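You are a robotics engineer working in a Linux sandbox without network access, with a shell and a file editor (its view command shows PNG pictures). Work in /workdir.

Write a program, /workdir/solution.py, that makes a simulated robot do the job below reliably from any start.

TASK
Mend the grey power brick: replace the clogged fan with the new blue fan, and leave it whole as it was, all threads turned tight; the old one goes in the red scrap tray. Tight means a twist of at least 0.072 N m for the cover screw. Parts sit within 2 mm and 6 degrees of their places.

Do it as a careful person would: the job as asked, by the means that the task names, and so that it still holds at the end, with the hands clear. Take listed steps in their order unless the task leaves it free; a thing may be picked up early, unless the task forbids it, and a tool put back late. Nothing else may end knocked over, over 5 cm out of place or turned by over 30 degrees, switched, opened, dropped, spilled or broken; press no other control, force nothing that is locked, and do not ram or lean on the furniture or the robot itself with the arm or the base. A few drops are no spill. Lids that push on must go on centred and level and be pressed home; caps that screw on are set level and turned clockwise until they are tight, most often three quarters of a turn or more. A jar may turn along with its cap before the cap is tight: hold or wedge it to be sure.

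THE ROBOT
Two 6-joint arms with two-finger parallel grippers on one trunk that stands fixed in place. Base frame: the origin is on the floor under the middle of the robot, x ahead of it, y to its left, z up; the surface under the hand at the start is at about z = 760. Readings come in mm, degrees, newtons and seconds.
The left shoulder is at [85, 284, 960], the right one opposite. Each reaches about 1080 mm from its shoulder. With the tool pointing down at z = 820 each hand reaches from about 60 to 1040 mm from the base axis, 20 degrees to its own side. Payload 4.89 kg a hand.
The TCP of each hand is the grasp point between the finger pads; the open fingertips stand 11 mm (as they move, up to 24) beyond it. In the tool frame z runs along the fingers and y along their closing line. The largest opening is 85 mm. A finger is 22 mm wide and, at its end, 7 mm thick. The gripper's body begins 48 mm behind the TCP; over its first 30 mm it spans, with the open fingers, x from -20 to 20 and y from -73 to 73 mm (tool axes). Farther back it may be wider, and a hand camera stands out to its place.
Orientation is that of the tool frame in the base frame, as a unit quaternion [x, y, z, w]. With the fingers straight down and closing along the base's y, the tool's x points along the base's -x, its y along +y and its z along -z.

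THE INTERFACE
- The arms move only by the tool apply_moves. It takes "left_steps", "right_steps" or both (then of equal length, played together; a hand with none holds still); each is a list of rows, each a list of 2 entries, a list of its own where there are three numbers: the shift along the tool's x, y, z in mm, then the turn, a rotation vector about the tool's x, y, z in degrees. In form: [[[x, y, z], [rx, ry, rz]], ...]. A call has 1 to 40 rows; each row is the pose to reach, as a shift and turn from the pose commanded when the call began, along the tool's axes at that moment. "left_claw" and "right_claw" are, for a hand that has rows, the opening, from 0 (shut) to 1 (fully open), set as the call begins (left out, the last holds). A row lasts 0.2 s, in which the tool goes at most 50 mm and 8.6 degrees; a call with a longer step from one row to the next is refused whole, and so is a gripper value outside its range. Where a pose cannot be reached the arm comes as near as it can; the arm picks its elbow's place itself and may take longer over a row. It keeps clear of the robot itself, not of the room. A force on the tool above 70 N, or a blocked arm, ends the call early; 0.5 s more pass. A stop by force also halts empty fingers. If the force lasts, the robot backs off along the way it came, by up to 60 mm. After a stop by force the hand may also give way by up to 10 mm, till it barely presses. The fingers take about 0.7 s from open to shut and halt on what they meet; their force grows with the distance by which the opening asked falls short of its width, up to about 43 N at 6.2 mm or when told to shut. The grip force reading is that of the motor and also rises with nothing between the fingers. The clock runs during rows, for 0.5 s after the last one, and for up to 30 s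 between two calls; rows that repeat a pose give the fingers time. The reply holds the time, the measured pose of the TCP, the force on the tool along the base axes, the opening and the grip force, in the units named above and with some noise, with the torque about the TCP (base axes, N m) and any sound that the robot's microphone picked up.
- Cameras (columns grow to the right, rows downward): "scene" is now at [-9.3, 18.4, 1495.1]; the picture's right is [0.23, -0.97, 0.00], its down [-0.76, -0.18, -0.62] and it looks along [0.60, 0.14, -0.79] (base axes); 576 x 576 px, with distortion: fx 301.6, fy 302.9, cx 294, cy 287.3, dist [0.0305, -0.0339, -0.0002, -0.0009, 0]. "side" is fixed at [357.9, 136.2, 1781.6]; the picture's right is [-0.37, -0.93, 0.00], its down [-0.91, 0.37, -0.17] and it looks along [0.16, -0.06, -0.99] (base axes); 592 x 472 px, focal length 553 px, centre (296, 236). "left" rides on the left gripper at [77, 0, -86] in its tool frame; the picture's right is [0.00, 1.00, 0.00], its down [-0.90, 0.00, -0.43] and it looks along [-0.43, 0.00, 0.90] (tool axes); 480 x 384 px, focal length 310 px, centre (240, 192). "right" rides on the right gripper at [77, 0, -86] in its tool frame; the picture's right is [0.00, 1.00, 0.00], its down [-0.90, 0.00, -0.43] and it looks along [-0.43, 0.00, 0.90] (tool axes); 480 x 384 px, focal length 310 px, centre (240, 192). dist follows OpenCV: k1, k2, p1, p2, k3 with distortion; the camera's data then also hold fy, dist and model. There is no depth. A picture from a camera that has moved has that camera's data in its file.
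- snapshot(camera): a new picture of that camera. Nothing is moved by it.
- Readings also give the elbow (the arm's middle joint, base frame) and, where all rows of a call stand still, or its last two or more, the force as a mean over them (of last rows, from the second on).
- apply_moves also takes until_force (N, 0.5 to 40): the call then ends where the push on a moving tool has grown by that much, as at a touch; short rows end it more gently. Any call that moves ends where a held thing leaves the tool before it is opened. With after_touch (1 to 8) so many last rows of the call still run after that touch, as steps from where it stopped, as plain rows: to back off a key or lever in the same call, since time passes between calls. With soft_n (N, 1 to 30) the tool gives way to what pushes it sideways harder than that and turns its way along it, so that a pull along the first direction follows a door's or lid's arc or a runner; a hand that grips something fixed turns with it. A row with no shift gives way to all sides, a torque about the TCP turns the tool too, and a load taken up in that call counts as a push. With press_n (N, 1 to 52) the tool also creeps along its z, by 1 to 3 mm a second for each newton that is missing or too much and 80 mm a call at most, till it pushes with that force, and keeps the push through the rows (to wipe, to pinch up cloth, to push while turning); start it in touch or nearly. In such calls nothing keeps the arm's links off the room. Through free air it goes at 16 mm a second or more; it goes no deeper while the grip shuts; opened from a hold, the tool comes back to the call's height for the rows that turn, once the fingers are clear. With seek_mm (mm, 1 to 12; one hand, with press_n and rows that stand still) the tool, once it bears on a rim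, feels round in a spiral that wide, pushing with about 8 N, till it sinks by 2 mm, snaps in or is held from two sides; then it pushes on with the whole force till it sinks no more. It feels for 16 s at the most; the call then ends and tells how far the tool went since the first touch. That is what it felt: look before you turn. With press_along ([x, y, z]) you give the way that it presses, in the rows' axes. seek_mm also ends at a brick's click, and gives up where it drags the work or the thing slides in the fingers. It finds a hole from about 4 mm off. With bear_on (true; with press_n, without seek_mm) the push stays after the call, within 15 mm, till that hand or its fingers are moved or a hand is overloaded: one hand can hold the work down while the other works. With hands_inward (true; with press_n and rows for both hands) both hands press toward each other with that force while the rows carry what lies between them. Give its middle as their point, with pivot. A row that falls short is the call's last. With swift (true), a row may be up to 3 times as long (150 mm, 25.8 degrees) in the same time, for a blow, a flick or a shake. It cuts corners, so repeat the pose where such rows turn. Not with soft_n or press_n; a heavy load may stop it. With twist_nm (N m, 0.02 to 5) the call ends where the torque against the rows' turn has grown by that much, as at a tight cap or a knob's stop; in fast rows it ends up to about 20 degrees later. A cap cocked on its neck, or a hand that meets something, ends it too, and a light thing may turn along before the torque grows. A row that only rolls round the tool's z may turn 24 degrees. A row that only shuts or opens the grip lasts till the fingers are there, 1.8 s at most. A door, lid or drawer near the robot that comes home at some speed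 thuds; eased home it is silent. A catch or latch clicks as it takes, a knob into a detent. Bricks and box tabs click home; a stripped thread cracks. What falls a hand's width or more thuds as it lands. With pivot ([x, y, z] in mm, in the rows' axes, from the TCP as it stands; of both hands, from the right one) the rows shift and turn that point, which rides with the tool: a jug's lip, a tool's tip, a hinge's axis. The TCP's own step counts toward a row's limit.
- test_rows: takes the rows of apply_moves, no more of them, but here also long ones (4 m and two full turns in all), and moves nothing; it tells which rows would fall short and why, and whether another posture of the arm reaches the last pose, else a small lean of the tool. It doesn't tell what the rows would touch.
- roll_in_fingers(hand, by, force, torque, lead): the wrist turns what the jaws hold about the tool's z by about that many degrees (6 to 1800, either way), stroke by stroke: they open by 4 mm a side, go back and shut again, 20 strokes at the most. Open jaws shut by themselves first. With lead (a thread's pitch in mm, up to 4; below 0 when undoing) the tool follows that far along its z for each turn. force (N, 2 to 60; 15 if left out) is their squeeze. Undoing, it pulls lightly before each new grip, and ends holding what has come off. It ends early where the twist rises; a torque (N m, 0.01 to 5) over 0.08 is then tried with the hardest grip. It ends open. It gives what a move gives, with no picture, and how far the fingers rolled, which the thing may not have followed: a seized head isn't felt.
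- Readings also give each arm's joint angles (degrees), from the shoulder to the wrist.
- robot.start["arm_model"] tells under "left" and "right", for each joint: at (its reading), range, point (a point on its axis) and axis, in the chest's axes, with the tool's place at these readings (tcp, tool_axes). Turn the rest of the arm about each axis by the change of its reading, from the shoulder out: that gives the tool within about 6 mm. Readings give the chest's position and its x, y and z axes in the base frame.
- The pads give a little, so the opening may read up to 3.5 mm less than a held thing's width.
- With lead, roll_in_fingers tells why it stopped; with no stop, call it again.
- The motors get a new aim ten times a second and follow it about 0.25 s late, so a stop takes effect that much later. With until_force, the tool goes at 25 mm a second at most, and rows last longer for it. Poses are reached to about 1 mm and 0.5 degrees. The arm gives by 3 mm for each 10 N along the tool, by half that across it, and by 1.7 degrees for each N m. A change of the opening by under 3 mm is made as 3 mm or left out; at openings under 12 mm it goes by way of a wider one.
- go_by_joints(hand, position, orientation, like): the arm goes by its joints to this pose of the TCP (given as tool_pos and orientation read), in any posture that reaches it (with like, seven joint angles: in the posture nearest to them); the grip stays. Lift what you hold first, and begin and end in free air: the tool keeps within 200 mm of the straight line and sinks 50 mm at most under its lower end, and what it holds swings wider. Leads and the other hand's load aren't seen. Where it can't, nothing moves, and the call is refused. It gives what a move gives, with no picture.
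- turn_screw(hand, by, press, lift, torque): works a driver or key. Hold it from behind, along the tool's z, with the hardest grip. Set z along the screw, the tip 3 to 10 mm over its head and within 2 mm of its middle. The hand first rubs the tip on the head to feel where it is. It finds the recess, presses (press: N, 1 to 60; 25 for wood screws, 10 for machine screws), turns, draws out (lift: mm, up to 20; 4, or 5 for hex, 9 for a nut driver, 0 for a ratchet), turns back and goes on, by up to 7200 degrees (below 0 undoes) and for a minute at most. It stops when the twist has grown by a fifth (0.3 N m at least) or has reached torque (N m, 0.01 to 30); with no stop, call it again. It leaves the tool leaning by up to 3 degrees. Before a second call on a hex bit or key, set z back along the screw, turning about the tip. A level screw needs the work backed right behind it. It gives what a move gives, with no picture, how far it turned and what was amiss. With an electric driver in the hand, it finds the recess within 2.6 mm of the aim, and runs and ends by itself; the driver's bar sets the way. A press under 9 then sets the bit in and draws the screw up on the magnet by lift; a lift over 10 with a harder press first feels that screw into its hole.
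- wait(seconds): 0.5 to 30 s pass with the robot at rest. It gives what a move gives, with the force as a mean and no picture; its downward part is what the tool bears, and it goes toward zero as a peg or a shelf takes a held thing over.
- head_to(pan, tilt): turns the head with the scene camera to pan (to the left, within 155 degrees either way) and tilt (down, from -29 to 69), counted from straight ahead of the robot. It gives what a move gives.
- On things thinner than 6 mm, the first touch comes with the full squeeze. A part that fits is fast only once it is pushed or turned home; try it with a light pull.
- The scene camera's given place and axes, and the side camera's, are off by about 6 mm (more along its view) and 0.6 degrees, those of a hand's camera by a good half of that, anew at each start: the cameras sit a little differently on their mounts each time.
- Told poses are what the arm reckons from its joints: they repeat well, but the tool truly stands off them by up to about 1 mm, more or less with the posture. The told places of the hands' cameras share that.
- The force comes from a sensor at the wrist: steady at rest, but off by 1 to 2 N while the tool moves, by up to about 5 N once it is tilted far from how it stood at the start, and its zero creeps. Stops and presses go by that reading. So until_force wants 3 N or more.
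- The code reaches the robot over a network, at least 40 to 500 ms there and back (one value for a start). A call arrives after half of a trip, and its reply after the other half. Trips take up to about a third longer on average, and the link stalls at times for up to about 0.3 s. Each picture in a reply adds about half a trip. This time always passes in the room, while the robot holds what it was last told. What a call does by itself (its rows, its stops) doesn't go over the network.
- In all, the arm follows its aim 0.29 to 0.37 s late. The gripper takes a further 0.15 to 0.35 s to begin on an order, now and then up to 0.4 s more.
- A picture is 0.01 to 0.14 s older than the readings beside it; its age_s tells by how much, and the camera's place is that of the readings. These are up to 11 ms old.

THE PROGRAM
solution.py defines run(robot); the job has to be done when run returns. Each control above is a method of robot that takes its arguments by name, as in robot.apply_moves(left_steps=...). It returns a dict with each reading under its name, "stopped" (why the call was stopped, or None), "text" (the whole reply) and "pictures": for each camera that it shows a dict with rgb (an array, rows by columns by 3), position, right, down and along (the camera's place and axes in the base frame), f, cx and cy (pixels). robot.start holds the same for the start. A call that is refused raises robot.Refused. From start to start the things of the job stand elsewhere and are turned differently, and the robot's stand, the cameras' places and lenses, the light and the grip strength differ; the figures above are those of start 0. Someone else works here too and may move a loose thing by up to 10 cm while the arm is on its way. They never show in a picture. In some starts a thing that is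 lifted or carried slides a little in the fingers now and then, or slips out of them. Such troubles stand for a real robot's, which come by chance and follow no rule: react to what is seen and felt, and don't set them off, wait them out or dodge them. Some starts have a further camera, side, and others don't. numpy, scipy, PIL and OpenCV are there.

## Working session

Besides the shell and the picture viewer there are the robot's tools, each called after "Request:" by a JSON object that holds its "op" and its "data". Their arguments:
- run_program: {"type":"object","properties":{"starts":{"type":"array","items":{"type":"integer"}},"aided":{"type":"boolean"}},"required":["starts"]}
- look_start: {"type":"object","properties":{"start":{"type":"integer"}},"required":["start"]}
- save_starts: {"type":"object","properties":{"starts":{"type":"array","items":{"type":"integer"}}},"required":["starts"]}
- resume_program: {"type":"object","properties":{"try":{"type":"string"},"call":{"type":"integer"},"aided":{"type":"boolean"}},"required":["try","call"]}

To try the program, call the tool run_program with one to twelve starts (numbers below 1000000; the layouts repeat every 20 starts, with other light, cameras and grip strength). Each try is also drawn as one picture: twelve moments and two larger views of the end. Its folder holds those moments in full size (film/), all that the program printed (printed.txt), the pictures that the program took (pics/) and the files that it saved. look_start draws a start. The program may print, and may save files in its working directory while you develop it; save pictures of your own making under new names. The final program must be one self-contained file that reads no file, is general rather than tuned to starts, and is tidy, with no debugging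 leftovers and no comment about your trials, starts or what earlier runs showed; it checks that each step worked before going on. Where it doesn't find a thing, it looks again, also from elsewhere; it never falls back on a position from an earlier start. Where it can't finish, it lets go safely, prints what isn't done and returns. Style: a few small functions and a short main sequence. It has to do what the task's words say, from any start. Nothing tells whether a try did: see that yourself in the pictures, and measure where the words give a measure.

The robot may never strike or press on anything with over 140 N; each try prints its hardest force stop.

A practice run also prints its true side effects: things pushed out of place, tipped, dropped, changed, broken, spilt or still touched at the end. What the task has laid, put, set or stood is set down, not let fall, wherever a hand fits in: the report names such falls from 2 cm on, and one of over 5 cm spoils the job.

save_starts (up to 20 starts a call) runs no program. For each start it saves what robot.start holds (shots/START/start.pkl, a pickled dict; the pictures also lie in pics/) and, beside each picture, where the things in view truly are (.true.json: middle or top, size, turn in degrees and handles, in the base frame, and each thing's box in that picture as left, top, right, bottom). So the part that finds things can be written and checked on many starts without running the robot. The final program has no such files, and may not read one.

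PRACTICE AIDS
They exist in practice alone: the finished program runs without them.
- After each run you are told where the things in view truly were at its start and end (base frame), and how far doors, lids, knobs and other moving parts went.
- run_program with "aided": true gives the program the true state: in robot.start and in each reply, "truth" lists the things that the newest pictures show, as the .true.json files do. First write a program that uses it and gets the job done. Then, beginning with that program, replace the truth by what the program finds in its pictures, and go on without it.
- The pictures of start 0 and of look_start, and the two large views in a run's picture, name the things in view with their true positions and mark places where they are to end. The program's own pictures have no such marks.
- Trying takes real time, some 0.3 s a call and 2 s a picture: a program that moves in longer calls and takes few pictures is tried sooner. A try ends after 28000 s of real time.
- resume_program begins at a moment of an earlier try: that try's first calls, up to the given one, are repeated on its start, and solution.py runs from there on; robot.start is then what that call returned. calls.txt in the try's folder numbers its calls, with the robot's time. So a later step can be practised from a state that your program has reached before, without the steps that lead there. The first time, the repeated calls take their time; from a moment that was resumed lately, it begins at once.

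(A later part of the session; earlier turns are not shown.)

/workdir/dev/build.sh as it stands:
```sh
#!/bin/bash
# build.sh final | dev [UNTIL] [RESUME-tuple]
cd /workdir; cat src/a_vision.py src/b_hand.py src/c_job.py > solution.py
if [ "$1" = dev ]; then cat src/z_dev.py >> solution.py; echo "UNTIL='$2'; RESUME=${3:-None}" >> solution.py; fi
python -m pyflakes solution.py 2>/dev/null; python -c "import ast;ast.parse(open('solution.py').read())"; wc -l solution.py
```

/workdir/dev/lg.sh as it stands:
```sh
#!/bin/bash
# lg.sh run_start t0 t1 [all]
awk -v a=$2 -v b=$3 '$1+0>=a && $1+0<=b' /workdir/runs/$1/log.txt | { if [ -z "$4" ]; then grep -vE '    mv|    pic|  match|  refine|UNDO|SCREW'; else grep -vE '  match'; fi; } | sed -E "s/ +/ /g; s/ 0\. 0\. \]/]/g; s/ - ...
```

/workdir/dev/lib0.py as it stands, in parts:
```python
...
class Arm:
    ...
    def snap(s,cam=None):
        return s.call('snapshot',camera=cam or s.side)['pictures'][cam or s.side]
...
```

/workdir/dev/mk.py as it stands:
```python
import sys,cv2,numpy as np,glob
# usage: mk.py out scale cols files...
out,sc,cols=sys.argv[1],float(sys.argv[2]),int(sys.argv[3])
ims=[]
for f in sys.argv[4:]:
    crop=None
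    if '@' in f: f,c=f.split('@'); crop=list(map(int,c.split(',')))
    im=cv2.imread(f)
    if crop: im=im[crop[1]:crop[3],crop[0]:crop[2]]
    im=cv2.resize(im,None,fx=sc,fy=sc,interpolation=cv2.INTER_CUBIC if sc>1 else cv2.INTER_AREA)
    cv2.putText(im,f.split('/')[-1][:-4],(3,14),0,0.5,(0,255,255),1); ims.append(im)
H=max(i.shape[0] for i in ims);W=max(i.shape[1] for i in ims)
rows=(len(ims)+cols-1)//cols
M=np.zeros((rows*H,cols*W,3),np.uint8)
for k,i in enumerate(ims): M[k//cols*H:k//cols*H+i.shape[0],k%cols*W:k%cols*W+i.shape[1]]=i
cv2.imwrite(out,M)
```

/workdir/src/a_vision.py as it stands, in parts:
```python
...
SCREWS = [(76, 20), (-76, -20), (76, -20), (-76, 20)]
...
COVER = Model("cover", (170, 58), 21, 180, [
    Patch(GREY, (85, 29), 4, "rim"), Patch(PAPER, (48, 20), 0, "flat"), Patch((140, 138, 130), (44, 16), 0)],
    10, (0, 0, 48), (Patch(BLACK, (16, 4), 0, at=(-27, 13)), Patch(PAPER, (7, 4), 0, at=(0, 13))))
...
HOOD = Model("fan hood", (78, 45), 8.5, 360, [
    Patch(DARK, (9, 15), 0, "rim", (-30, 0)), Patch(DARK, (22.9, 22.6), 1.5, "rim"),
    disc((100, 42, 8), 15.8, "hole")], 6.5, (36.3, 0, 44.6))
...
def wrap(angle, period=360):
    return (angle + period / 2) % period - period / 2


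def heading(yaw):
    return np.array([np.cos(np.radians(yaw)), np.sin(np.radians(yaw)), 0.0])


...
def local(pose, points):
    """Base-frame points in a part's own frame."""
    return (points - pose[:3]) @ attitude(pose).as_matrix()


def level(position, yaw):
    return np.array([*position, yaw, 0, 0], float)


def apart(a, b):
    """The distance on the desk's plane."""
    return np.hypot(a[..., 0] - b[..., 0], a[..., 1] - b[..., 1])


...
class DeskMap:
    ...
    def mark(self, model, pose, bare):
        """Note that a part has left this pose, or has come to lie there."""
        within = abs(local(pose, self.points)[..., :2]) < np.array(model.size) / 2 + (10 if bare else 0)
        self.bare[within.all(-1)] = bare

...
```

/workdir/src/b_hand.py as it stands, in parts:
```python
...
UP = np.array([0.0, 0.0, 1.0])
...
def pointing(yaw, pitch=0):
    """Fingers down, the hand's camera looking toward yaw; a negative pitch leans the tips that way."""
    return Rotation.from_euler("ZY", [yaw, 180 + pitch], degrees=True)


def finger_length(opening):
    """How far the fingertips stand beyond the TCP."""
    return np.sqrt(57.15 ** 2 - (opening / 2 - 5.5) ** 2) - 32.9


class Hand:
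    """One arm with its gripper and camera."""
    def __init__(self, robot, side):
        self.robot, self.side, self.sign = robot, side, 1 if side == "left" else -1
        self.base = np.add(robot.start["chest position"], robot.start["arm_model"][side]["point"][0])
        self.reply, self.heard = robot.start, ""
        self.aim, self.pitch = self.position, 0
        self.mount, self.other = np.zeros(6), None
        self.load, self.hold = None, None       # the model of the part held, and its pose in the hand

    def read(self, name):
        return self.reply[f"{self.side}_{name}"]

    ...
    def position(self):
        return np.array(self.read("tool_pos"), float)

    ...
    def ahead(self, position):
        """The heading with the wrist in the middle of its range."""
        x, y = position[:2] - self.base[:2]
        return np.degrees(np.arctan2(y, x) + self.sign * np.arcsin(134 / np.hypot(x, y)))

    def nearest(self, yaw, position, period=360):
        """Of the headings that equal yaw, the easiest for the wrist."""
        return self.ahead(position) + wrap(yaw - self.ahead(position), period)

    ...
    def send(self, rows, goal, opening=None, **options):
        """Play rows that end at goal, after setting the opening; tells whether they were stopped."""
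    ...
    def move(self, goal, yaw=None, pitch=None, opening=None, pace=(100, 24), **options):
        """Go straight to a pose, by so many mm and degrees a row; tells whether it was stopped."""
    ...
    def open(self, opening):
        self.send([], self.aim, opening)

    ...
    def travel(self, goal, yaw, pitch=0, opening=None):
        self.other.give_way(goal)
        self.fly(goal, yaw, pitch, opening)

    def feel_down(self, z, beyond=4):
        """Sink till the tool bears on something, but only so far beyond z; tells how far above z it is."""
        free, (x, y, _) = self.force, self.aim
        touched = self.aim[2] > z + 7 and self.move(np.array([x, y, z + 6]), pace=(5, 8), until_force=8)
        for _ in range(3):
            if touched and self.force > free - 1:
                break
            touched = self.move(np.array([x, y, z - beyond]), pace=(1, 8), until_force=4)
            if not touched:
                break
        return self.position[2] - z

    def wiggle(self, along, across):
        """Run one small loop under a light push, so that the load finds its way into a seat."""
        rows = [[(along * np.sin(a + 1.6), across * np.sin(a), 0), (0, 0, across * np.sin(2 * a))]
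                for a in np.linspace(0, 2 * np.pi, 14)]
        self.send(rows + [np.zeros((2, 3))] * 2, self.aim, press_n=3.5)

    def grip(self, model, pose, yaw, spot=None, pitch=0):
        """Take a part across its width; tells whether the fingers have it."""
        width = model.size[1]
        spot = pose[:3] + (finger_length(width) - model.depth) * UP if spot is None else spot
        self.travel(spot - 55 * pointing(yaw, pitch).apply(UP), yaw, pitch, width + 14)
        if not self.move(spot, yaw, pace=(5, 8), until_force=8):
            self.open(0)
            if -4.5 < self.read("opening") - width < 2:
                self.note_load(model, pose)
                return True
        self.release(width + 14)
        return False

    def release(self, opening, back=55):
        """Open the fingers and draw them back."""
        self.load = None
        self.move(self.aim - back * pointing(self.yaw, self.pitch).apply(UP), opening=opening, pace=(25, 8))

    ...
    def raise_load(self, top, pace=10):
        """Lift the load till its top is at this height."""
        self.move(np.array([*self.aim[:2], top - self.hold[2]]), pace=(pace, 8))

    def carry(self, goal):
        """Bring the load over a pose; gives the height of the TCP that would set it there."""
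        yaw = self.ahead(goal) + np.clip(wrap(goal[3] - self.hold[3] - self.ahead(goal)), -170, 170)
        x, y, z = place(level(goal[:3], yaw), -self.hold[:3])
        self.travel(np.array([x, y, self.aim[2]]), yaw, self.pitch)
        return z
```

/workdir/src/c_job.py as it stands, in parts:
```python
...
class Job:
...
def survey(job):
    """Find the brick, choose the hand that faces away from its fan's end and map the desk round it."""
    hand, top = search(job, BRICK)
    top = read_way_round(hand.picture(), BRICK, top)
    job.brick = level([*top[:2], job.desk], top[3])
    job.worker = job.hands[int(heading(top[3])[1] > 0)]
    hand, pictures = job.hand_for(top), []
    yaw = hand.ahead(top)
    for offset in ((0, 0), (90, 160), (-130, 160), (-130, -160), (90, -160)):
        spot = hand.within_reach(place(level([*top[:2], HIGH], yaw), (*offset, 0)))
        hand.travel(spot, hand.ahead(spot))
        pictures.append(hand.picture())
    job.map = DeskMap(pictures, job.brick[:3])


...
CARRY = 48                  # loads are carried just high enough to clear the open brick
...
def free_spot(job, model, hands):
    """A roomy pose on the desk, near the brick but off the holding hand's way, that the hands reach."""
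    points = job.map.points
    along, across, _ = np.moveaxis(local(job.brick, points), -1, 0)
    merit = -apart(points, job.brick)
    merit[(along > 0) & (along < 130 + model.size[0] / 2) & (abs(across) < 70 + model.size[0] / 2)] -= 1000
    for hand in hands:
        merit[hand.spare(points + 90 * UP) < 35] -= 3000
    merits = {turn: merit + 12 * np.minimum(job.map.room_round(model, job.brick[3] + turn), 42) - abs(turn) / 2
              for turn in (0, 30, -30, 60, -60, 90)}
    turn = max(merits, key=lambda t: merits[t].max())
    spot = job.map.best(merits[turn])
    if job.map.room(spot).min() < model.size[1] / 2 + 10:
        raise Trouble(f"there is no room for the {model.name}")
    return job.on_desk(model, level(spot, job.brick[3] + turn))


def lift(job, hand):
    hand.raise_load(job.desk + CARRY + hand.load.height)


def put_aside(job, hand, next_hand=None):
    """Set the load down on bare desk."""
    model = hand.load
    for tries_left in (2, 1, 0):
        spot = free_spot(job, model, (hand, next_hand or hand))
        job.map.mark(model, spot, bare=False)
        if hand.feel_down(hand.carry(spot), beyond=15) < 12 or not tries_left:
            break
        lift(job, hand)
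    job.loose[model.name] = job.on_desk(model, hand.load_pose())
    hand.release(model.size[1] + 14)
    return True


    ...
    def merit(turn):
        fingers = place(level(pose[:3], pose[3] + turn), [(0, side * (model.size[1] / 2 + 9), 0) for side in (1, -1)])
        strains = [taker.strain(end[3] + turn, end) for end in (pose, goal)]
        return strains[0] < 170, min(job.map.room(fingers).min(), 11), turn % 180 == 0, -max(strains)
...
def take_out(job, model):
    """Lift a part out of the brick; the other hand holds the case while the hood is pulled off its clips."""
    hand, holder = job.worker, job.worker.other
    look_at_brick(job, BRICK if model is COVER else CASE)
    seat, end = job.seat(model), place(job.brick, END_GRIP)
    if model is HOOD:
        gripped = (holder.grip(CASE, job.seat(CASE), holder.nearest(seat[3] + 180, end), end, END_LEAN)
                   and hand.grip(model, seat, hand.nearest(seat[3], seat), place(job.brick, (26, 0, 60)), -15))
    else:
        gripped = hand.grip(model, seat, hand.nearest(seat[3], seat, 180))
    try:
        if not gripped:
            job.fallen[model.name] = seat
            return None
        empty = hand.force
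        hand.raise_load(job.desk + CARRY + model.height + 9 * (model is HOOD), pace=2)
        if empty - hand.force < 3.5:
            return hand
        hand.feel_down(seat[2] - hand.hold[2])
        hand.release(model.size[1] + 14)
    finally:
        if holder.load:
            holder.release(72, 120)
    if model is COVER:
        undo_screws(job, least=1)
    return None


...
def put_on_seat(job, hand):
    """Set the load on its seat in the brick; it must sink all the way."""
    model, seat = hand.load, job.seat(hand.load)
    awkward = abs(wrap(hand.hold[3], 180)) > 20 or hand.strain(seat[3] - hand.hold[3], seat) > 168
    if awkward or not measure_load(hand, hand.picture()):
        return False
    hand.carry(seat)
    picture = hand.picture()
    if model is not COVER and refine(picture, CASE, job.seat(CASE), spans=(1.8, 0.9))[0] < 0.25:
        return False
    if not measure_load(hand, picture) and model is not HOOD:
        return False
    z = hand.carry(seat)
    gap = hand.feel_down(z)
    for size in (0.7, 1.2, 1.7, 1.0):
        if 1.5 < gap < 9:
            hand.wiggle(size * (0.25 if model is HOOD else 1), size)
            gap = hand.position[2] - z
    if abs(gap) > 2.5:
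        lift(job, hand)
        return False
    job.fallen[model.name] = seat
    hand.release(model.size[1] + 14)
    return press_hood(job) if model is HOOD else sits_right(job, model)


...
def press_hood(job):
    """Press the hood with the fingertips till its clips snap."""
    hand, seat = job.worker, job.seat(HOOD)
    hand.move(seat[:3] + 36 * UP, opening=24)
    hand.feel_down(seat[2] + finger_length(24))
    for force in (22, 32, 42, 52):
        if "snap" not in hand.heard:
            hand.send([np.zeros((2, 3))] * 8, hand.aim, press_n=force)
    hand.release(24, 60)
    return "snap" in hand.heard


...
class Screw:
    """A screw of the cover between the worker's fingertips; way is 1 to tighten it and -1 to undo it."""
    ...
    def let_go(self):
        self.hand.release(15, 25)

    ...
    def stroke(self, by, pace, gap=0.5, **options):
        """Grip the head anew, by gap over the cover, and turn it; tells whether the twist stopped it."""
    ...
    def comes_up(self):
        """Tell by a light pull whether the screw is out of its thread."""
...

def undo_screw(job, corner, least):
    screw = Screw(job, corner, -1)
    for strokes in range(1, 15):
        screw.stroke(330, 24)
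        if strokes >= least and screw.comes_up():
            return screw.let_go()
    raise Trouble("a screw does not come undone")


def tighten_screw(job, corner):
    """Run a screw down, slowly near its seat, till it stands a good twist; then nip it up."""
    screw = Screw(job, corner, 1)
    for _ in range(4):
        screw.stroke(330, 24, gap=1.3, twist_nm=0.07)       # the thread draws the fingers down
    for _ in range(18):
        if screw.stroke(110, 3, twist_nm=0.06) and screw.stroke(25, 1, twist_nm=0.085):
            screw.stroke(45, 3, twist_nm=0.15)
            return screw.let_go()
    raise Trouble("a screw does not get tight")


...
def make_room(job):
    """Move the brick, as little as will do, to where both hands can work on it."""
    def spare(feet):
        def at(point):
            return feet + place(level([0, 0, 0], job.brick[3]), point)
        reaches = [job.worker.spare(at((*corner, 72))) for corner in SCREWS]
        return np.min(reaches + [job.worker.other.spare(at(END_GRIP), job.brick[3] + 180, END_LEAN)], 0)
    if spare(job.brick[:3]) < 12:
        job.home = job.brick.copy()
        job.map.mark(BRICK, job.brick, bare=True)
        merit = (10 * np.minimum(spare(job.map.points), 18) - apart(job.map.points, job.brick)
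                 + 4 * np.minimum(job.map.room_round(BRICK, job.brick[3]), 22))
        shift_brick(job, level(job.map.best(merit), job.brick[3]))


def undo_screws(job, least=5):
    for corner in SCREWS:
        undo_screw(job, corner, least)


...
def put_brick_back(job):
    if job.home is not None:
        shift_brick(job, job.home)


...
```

```bash
cd /workdir; W=170 dev/lg.sh 038_start9 315 400 ; W=170 dev/lg.sh 038_start9 580 612; python dev/mk.py dev/a.png 1 3 $(grep -E "^ *(33|34|35|36|37|38)[0-9]\..*pic left" runs/038_start9/log.txt | awk '{print "runs/038_start9/pics/"$NF}' | sed -n '1p;4p;8p') 
```

```text
 322.1 #139 grip (left cover [633.83 9. 807.42 219.23] 39.23) -> True
 325.3 #140 take_out (cover) -> left
 325.3 #140 free_spot (cover (left left)) -> [738.4 186.19 780.42 219.23]
 327.8 #141 carry (left [738.4 186.19 780.42 219.23]) RAISED Slipped(array([718.35, 152.85, 828.45, 219.54, 0. , 0. ]))
 327.8 #141 put_aside (left) RAISED Slipped(array([718.35, 152.85, 828.45, 219.54, 0. , 0. ]))
 330.9 #143 rescue (cover) -> None
 335.8 #145 locate (left cover [681.1 121.08 780.42 212.82]) -> [681.48 120.8 780.42 212.86]
 335.8 #146 read_way_round (cover [681.48 120.8 780.42 212.86]) -> [681.48 120.8 780.42 212.86]
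 344.5 #149 feel_down (left 804.29) -> 0.11
 347.6 #151 drag_clear (left cover [681.48 120.8 780.42 212.86]) -> None
 347.6 #151 pick_up (cover left [633.83 9. 807.42 219.23]) -> None
 349.7 #153 locate (left cover [682.4 126.19 780.42 212.86]) -> [683.19 125.48 780.42 212.93]
 349.7 #154 read_way_round (cover [683.19 125.48 780.42 212.93]) -> [683.19 125.48 780.42 212.93]
 358.7 #157 feel_down (left 804.29) -> 0.21
 361.9 #159 drag_clear (left cover [683.19 125.48 780.42 212.93]) -> None
 361.9 #159 pick_up (cover left [633.83 9. 807.42 219.23]) -> None
 364.3 #161 locate (left cover [674.4 122.19 780.42 212.93]) -> [675.62 122.5 780.42 212.89]
 364.3 #162 read_way_round (cover [675.62 122.5 780.42 212.89]) -> [675.62 122.5 780.42 212.89]
 373.2 #165 feel_down (left 804.29) -> 0.21
 376.2 #167 drag_clear (left cover [675.62 122.5 780.42 212.89]) -> None
 376.2 #167 pick_up (cover left [633.83 9. 807.42 219.23]) -> None
 378.9 #169 locate (left cover [674.4 122.19 780.42 212.89]) -> [674.28 122.52 780.42 212.87]
 378.9 #170 read_way_round (cover [674.28 122.52 780.42 212.87]) -> [674.28 122.52 780.42 212.87]
 387.9 #173 grip (left cover [674.28 122.52 780.42 212.87] 32.87) -> True
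 389.8 #174 pick_up (cover left [633.83 9. 807.42 219.23]) -> left
 389.8 #174 free_spot (cover (left left)) -> [ 650.4 -177.81 780.42 279.23]
 393.1 #175 carry (left [ 650.4 -177.81 780.42 279.23]) -> 789.50
 398.8 #177 feel_down (left 789.50) {beyond: 15} -> -0.10
 580.4 #267 locate (left open case [634.17 9.31 789.12 219.15]) -> [635.6 5.15 789.12 219.96]
 583.1 #269 locate (left cover [ 650.54 -178.34 780.42 279.49]) -> [ 650.59 -178.38 780.42 279.34]
 583.1 #270 read_way_round (cover [ 650.59 -178.38 780.42 279.34]) -> [ 650.59 -178.38 780.42 279.34]
 592.2 #273 grip (left cover [ 650.59 -178.38 780.42 279.34] -80.66) -> True
 594.0 #274 pick_up (cover left [634.17 9.31 807.42 219.15]) RAISED Slipped(array([ 650.59, -178.38, 804.37, 279.38, 0. , 0. ]))
 597.2 #276 rescue (cover) -> None
 602.3 #278 locate (left open case [635.6 5.15 789.12 219.96]) -> [635.67 5.13 789.12 219.96]
 604.9 #280 locate (left cover [ 650.54 -178.67 780.42 279.35]) -> [ 650.13 -178.81 780.42 279.27]
 604.9 #281 read_way_round (cover [ 650.13 -178.81 780.42 279.27]) -> [ 650.13 -178.81 780.42 279.27]
```

View /workdir/dev/a.png

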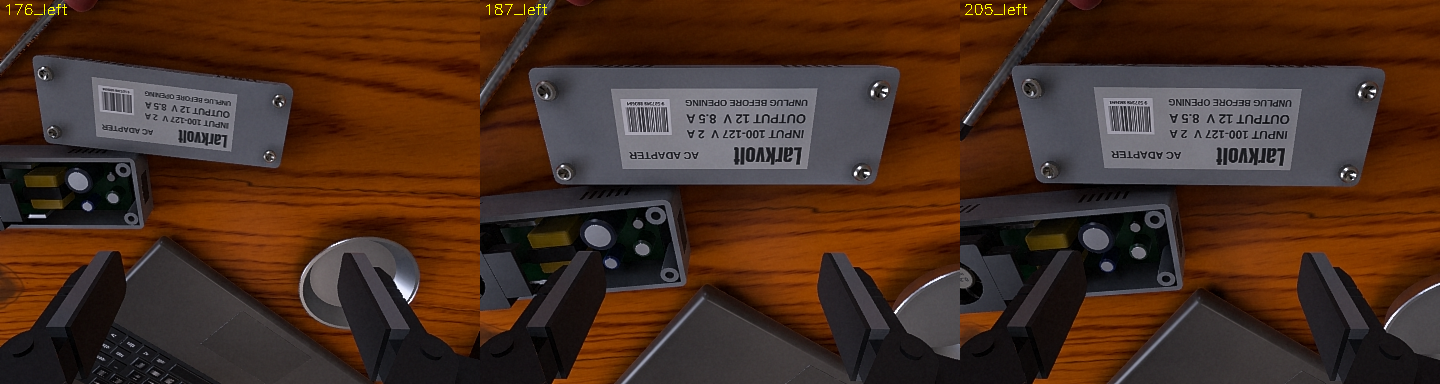

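```bash
cd /workdir; cat > dev/x_hood.py <<'E'

np.set_printoptions(precision=2, suppress=True, linewidth=200)
def run(robot):
    hand = Hand(robot, 'left'); now = robot.wait(seconds=0.5); hand.reply = now; hand.aim = hand.position
    seats = [level([851.0, 61.68, 803.72], -92.09), level([754.06, 110.92, 804.32], 299.11), level([742.4, 188.45, 804.42], 226.39)]
    seat = min(seats, key=lambda s: apart(s, hand.position))
    def say(t): print(t, local(seat, hand.position), local(level([0, 0, 0], seat[3]), np.array(hand.read('contact_force'))), hand.read('opening'), hand.heard)
    say('start')
    for k in range(6):
        hand.move(hand.aim - 0.8 * heading(seat[3])); say(k)
    hand.release(59)
    hand.move(seat[:3] + 36 * UP, hand.nearest(seat[3] + 45, seat, 90), opening=36)
    print(hand.feel_down(seat[2] + finger_length(36))); say('touch')
    hand.send([np.zeros((2, 3))] * 8, hand.aim, press_n=28); say('28')
    hand.release(36, 60); say('up')
E
cat src/a_vision.py src/b_hand.py dev/x_hood.py > solution.py
```

```text
(no output)
```

Request:
{"op": "resume_program", "data": {"try": "038_start2", "call": 288}}

```text
start 2: the program ran to its end; ended at 571 s after 13 calls; force stops 0; side effects: none; picture: runs/044_start2/film.png
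truly, at the start (base frame, mm): grey power brick middle [867.0, 87.0, 777.0], turned -92.0 degrees; new blue fan middle [773.0, -10.0, 765.0], turned -68.0 degrees; brick cover middle [867.0, 87.0, 797.0], turned -92.0 degrees; cover screw middle [850.0, 164.0, 799.0], turned -92.0 degrees; cover screw middle [890.0, 163.0, 799.0], turned -92.0 degrees; cover screw middle [844.0, 12.0, 799.0], turned -92.0 degrees; cover screw middle [884.0, 11.0, 799.0], turned -92.0 degrees; scrap top [772.0, -166.0, 764.0], turned -103.0 degrees; cross screwdriver middle [761.0, 152.0, 775.0], turned -79.0 degrees; red scrap tray middle [772.0, -166.0, 771.0], turned -103.0 degrees
truly, at the end (base frame, mm): grey power brick middle [853.0, 100.0, 777.0], turned -92.0 degrees; new blue fan middle [852.0, 65.0, 795.0], turned -92.0 degrees; brick cover middle [863.0, 279.0, 770.0], turned -32.0 degrees; air hood middle [852.0, 73.0, 799.0], turned -92.0 degrees; cover screw middle [788.0, 303.0, 773.0], turned 180.0 degrees; cover screw middle [810.0, 337.0, 773.0], turned 174.0 degrees; cover screw middle [917.0, 221.0, 773.0], turned 173.0 degrees; cover screw middle [938.0, 255.0, 773.0], turned 175.0 degrees; clogged fan middle [778.0, -167.0, 769.0], turned 168.0 degrees; scrap top [772.0, -166.0, 764.0], turned -103.0 degrees; cross screwdriver middle [761.0, 152.0, 775.0], turned -79.0 degrees; red scrap tray middle [772.0, -166.0, 771.0], turned -103.0 degrees; laptop middle [1141.0, 211.0, 768.0], turned -138.0 degrees; parts dish middle [1015.0, 360.0, 770.0], turned -90.0 degrees; cleaning cloth middle [1083.0, -202.0, 761.0], its own corners [[994.0, -130.0, 761.0], [1011.0, -287.0, 761.0], [1168.0, -272.0, 761.0], [1151.0, -116.0, 761.0]], 100% lying open; laptop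 lid middle [1238.0, 103.0, 881.0], turned to 108.1 degrees (shut 0.0, open 125.0)
truly, parts that move: laptop lid turns from 0 (shut) to 125 (open) degrees: 108.1 at the start, 108.1 to 108.1 on the way, 108.1 at the end
start [ 0.35  0.81 14.18] [-0.09 -0.2   1.7 ] 45.1 
0 [-0.45  0.78 14.08] [-0.18 -0.51  1.1 ] 45.1 
1 [-0.95  0.77 14.28] [ 1.61 -0.14  0.8 ] 45.1 
2 [-1.75  0.74 14.38] [1.5  0.05 0.9 ] 45.1 
3 [-2.47  1.21 14.28] [ 1.34 -0.95  1.4 ] 45.1 
4 [-3.53  0.27 14.28] [0.89 0.33 1.1 ] 45.1 
5 [-4.24  0.35 14.38] [ 1.4  -0.05  0.7 ] 45.1 
0.5137691788301026
touch [ 0.06  0.5  23.38] [-0.15 -1.31  1.2 ] 35.9 
28 [ 0.27  0.21 22.18] [-1.42 -5.06 28.7 ] 34.9 snap
up [ 0.19 -0.29 56.78] [ 0.5  -0.08  0.3 ] 36.3 snap
```

```bash
cd /workdir; python - <<'E'
import re
def sub(f, a, b):
    s = open(f).read(); assert s.count(a) == 1, (f, a, s.count(a)); open(f, 'w').write(s.replace(a, b))
B, C = 'src/b_hand.py', 'src/c_job.py'
sub(B, '''        self.load, self.hold = None, None       # the model of the part held, and its pose in the hand
''', '''        self.load, self.hold = None, None       # the model of the part held, and its pose in the hand
        self.tare = 0                           # the force that was read before it was taken
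''')
sub(B, '''        self.travel(spot - 55 * pointing(yaw, pitch).apply(UP), yaw, pitch, width + 14)
''', '''        self.travel(spot - 55 * pointing(yaw, pitch).apply(UP), yaw, pitch, width + 14)
        self.tare = self.force
''')
sub(B, '''    def feel_down(self, z, beyond=4):''', '''    def feel_down(self, z, beyond=4, pace=1):''')
sub(B, '''touched = self.move(np.array([x, y, z - beyond]), pace=(1, 8), until_force=4)''', '''touched = self.move(np.array([x, y, z - beyond]), pace=(pace, 8), until_force=4)''')
sub(C, '''        empty = hand.force
        hand.raise_load(job.desk + CARRY + model.height + 9 * (model is HOOD), pace=2)
        if empty - hand.force < 3.5:
            return hand
''', '''        hand.raise_load(job.desk + CARRY + model.height + 9 * (model is HOOD), pace=2)
        if hand.tare - hand.force < 4:      # the case has not come along
            return hand
''')
sub(C, '''        undo_screws(job, least=1)''', '''        undo_screws(job, turns=(150,))''')
sub(C, '''        merit[hand.spare(points + 90 * UP) < 35] -= 3000''', '''        merit[hand.spare(points + 90 * UP) < 35 + 4 * abs(hand.pitch)] -= 3000''')
sub(C, '''        job.map.mark(model, spot, bare=False)
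        if hand.feel_down(hand.carry(spot), beyond=15) < 12 or not tries_left:
''', '''        gap = hand.feel_down(hand.carry(spot), beyond=15)
        job.map.mark(model, spot, bare=False)
        if gap < 12 or not tries_left:
''')
sub(C, '''    gap = hand.feel_down(z)
    for size in (0.7, 1.2, 1.7, 1.0):
        if 1.5 < gap < 9:
            hand.wiggle(size * (0.25 if model is HOOD else 1), size)
            gap = hand.position[2] - z
    if abs(gap) > 2.5:
        lift(job, hand)
        return False
''', '''    gap = hand.feel_down(z, pace=0.4 if model is COVER else 1)
    for size in (0.7, 1.2, 1.7, 1.0):
        if 1.5 < gap < 9:
            hand.wiggle(size * (0.25 if model is HOOD else 1), size)
            gap = hand.position[2] - z
    if abs(gap) > (9 if model is COVER else 2.5):       # lower down, the cover's screws take hold
        lift(job, hand)
        return False
    if model is HOOD:
        hand.move(hand.aim - 2.5 * heading(seat[3]), pace=(0.8, 8))     # its clips take with its end at the fan
''')
sub(C, '''    """Press the hood with the fingertips till its clips snap."""
    hand, seat = job.worker, job.seat(HOOD)
    hand.move(seat[:3] + 36 * UP, opening=24)
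    hand.feel_down(seat[2] + finger_length(24))
    for force in (22, 32, 42, 52):
        if "snap" not in hand.heard:
            hand.send([np.zeros((2, 3))] * 8, hand.aim, press_n=force)
    hand.release(24, 60)
''', '''    """Press two corners of the hood with the fingertips till its clips snap."""
    hand, seat = job.worker, job.seat(HOOD)
    hand.move(seat[:3] + 40 * UP, hand.yaw - np.copysign(45, hand.yaw - hand.ahead(seat)), opening=36)
    hand.feel_down(seat[2] + finger_length(36))
    for force in (24, 33, 42, 52):
        if "snap" not in hand.heard:
            hand.send([np.zeros((2, 3))] * 8, hand.aim, press_n=force)
    hand.release(36, 60)
''')
sub(C, '''def undo_screw(job, corner, least):
    screw = Screw(job, corner, -1)
    for strokes in range(1, 15):
        screw.stroke(330, 24)
        if strokes >= least and screw.comes_up():
            return screw.let_go()
''', '''def undo_screw(job, corner, turns):
    """Turn a screw back by these angles, then by short strokes till it is out of its thread."""
    screw = Screw(job, corner, -1)
    for by in turns:
        screw.stroke(by, 24)
    for _ in range(14):
        if screw.comes_up():
            return screw.let_go()
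        screw.stroke(150, 24)
''')
sub(C, '''            screw.stroke(45, 3, twist_nm=0.15)
            return screw.let_go()
''', '''            for _ in range(3):      # the pads may slip before the twist is reached
                if screw.stroke(45, 3, twist_nm=0.15):
                    break
            return screw.let_go()
''')
sub(C, '''def undo_screws(job, least=5):
    for corner in SCREWS:
        undo_screw(job, corner, least)''', '''def undo_screws(job, turns=(330,) * 5):
    for corner in SCREWS:
        undo_screw(job, corner, turns)''')
sub(C, '''    job.brick = level([*top[:2], job.desk], top[3])
    job.worker''', '''    job.brick = job.home = level([*top[:2], job.desk], top[3])
    job.worker''')
sub(C, '''        job.home = job.brick.copy()
''', '')
sub(C, '''    if job.home is not None:
        shift_brick''', '''    if apart(job.brick, job.home) > 15 or abs(wrap(job.brick[3] - job.home[3])) > 10:
        shift_brick''')
E
grep -n "job.brick\[2\]\|job.brick\[.*\] *[+-]*=" src/c_job.py; dev/build.sh dev
```

```text
151:        job.brick[2], top[2] = job.desk, job.desk + BRICK.height
1200 solution.py
```

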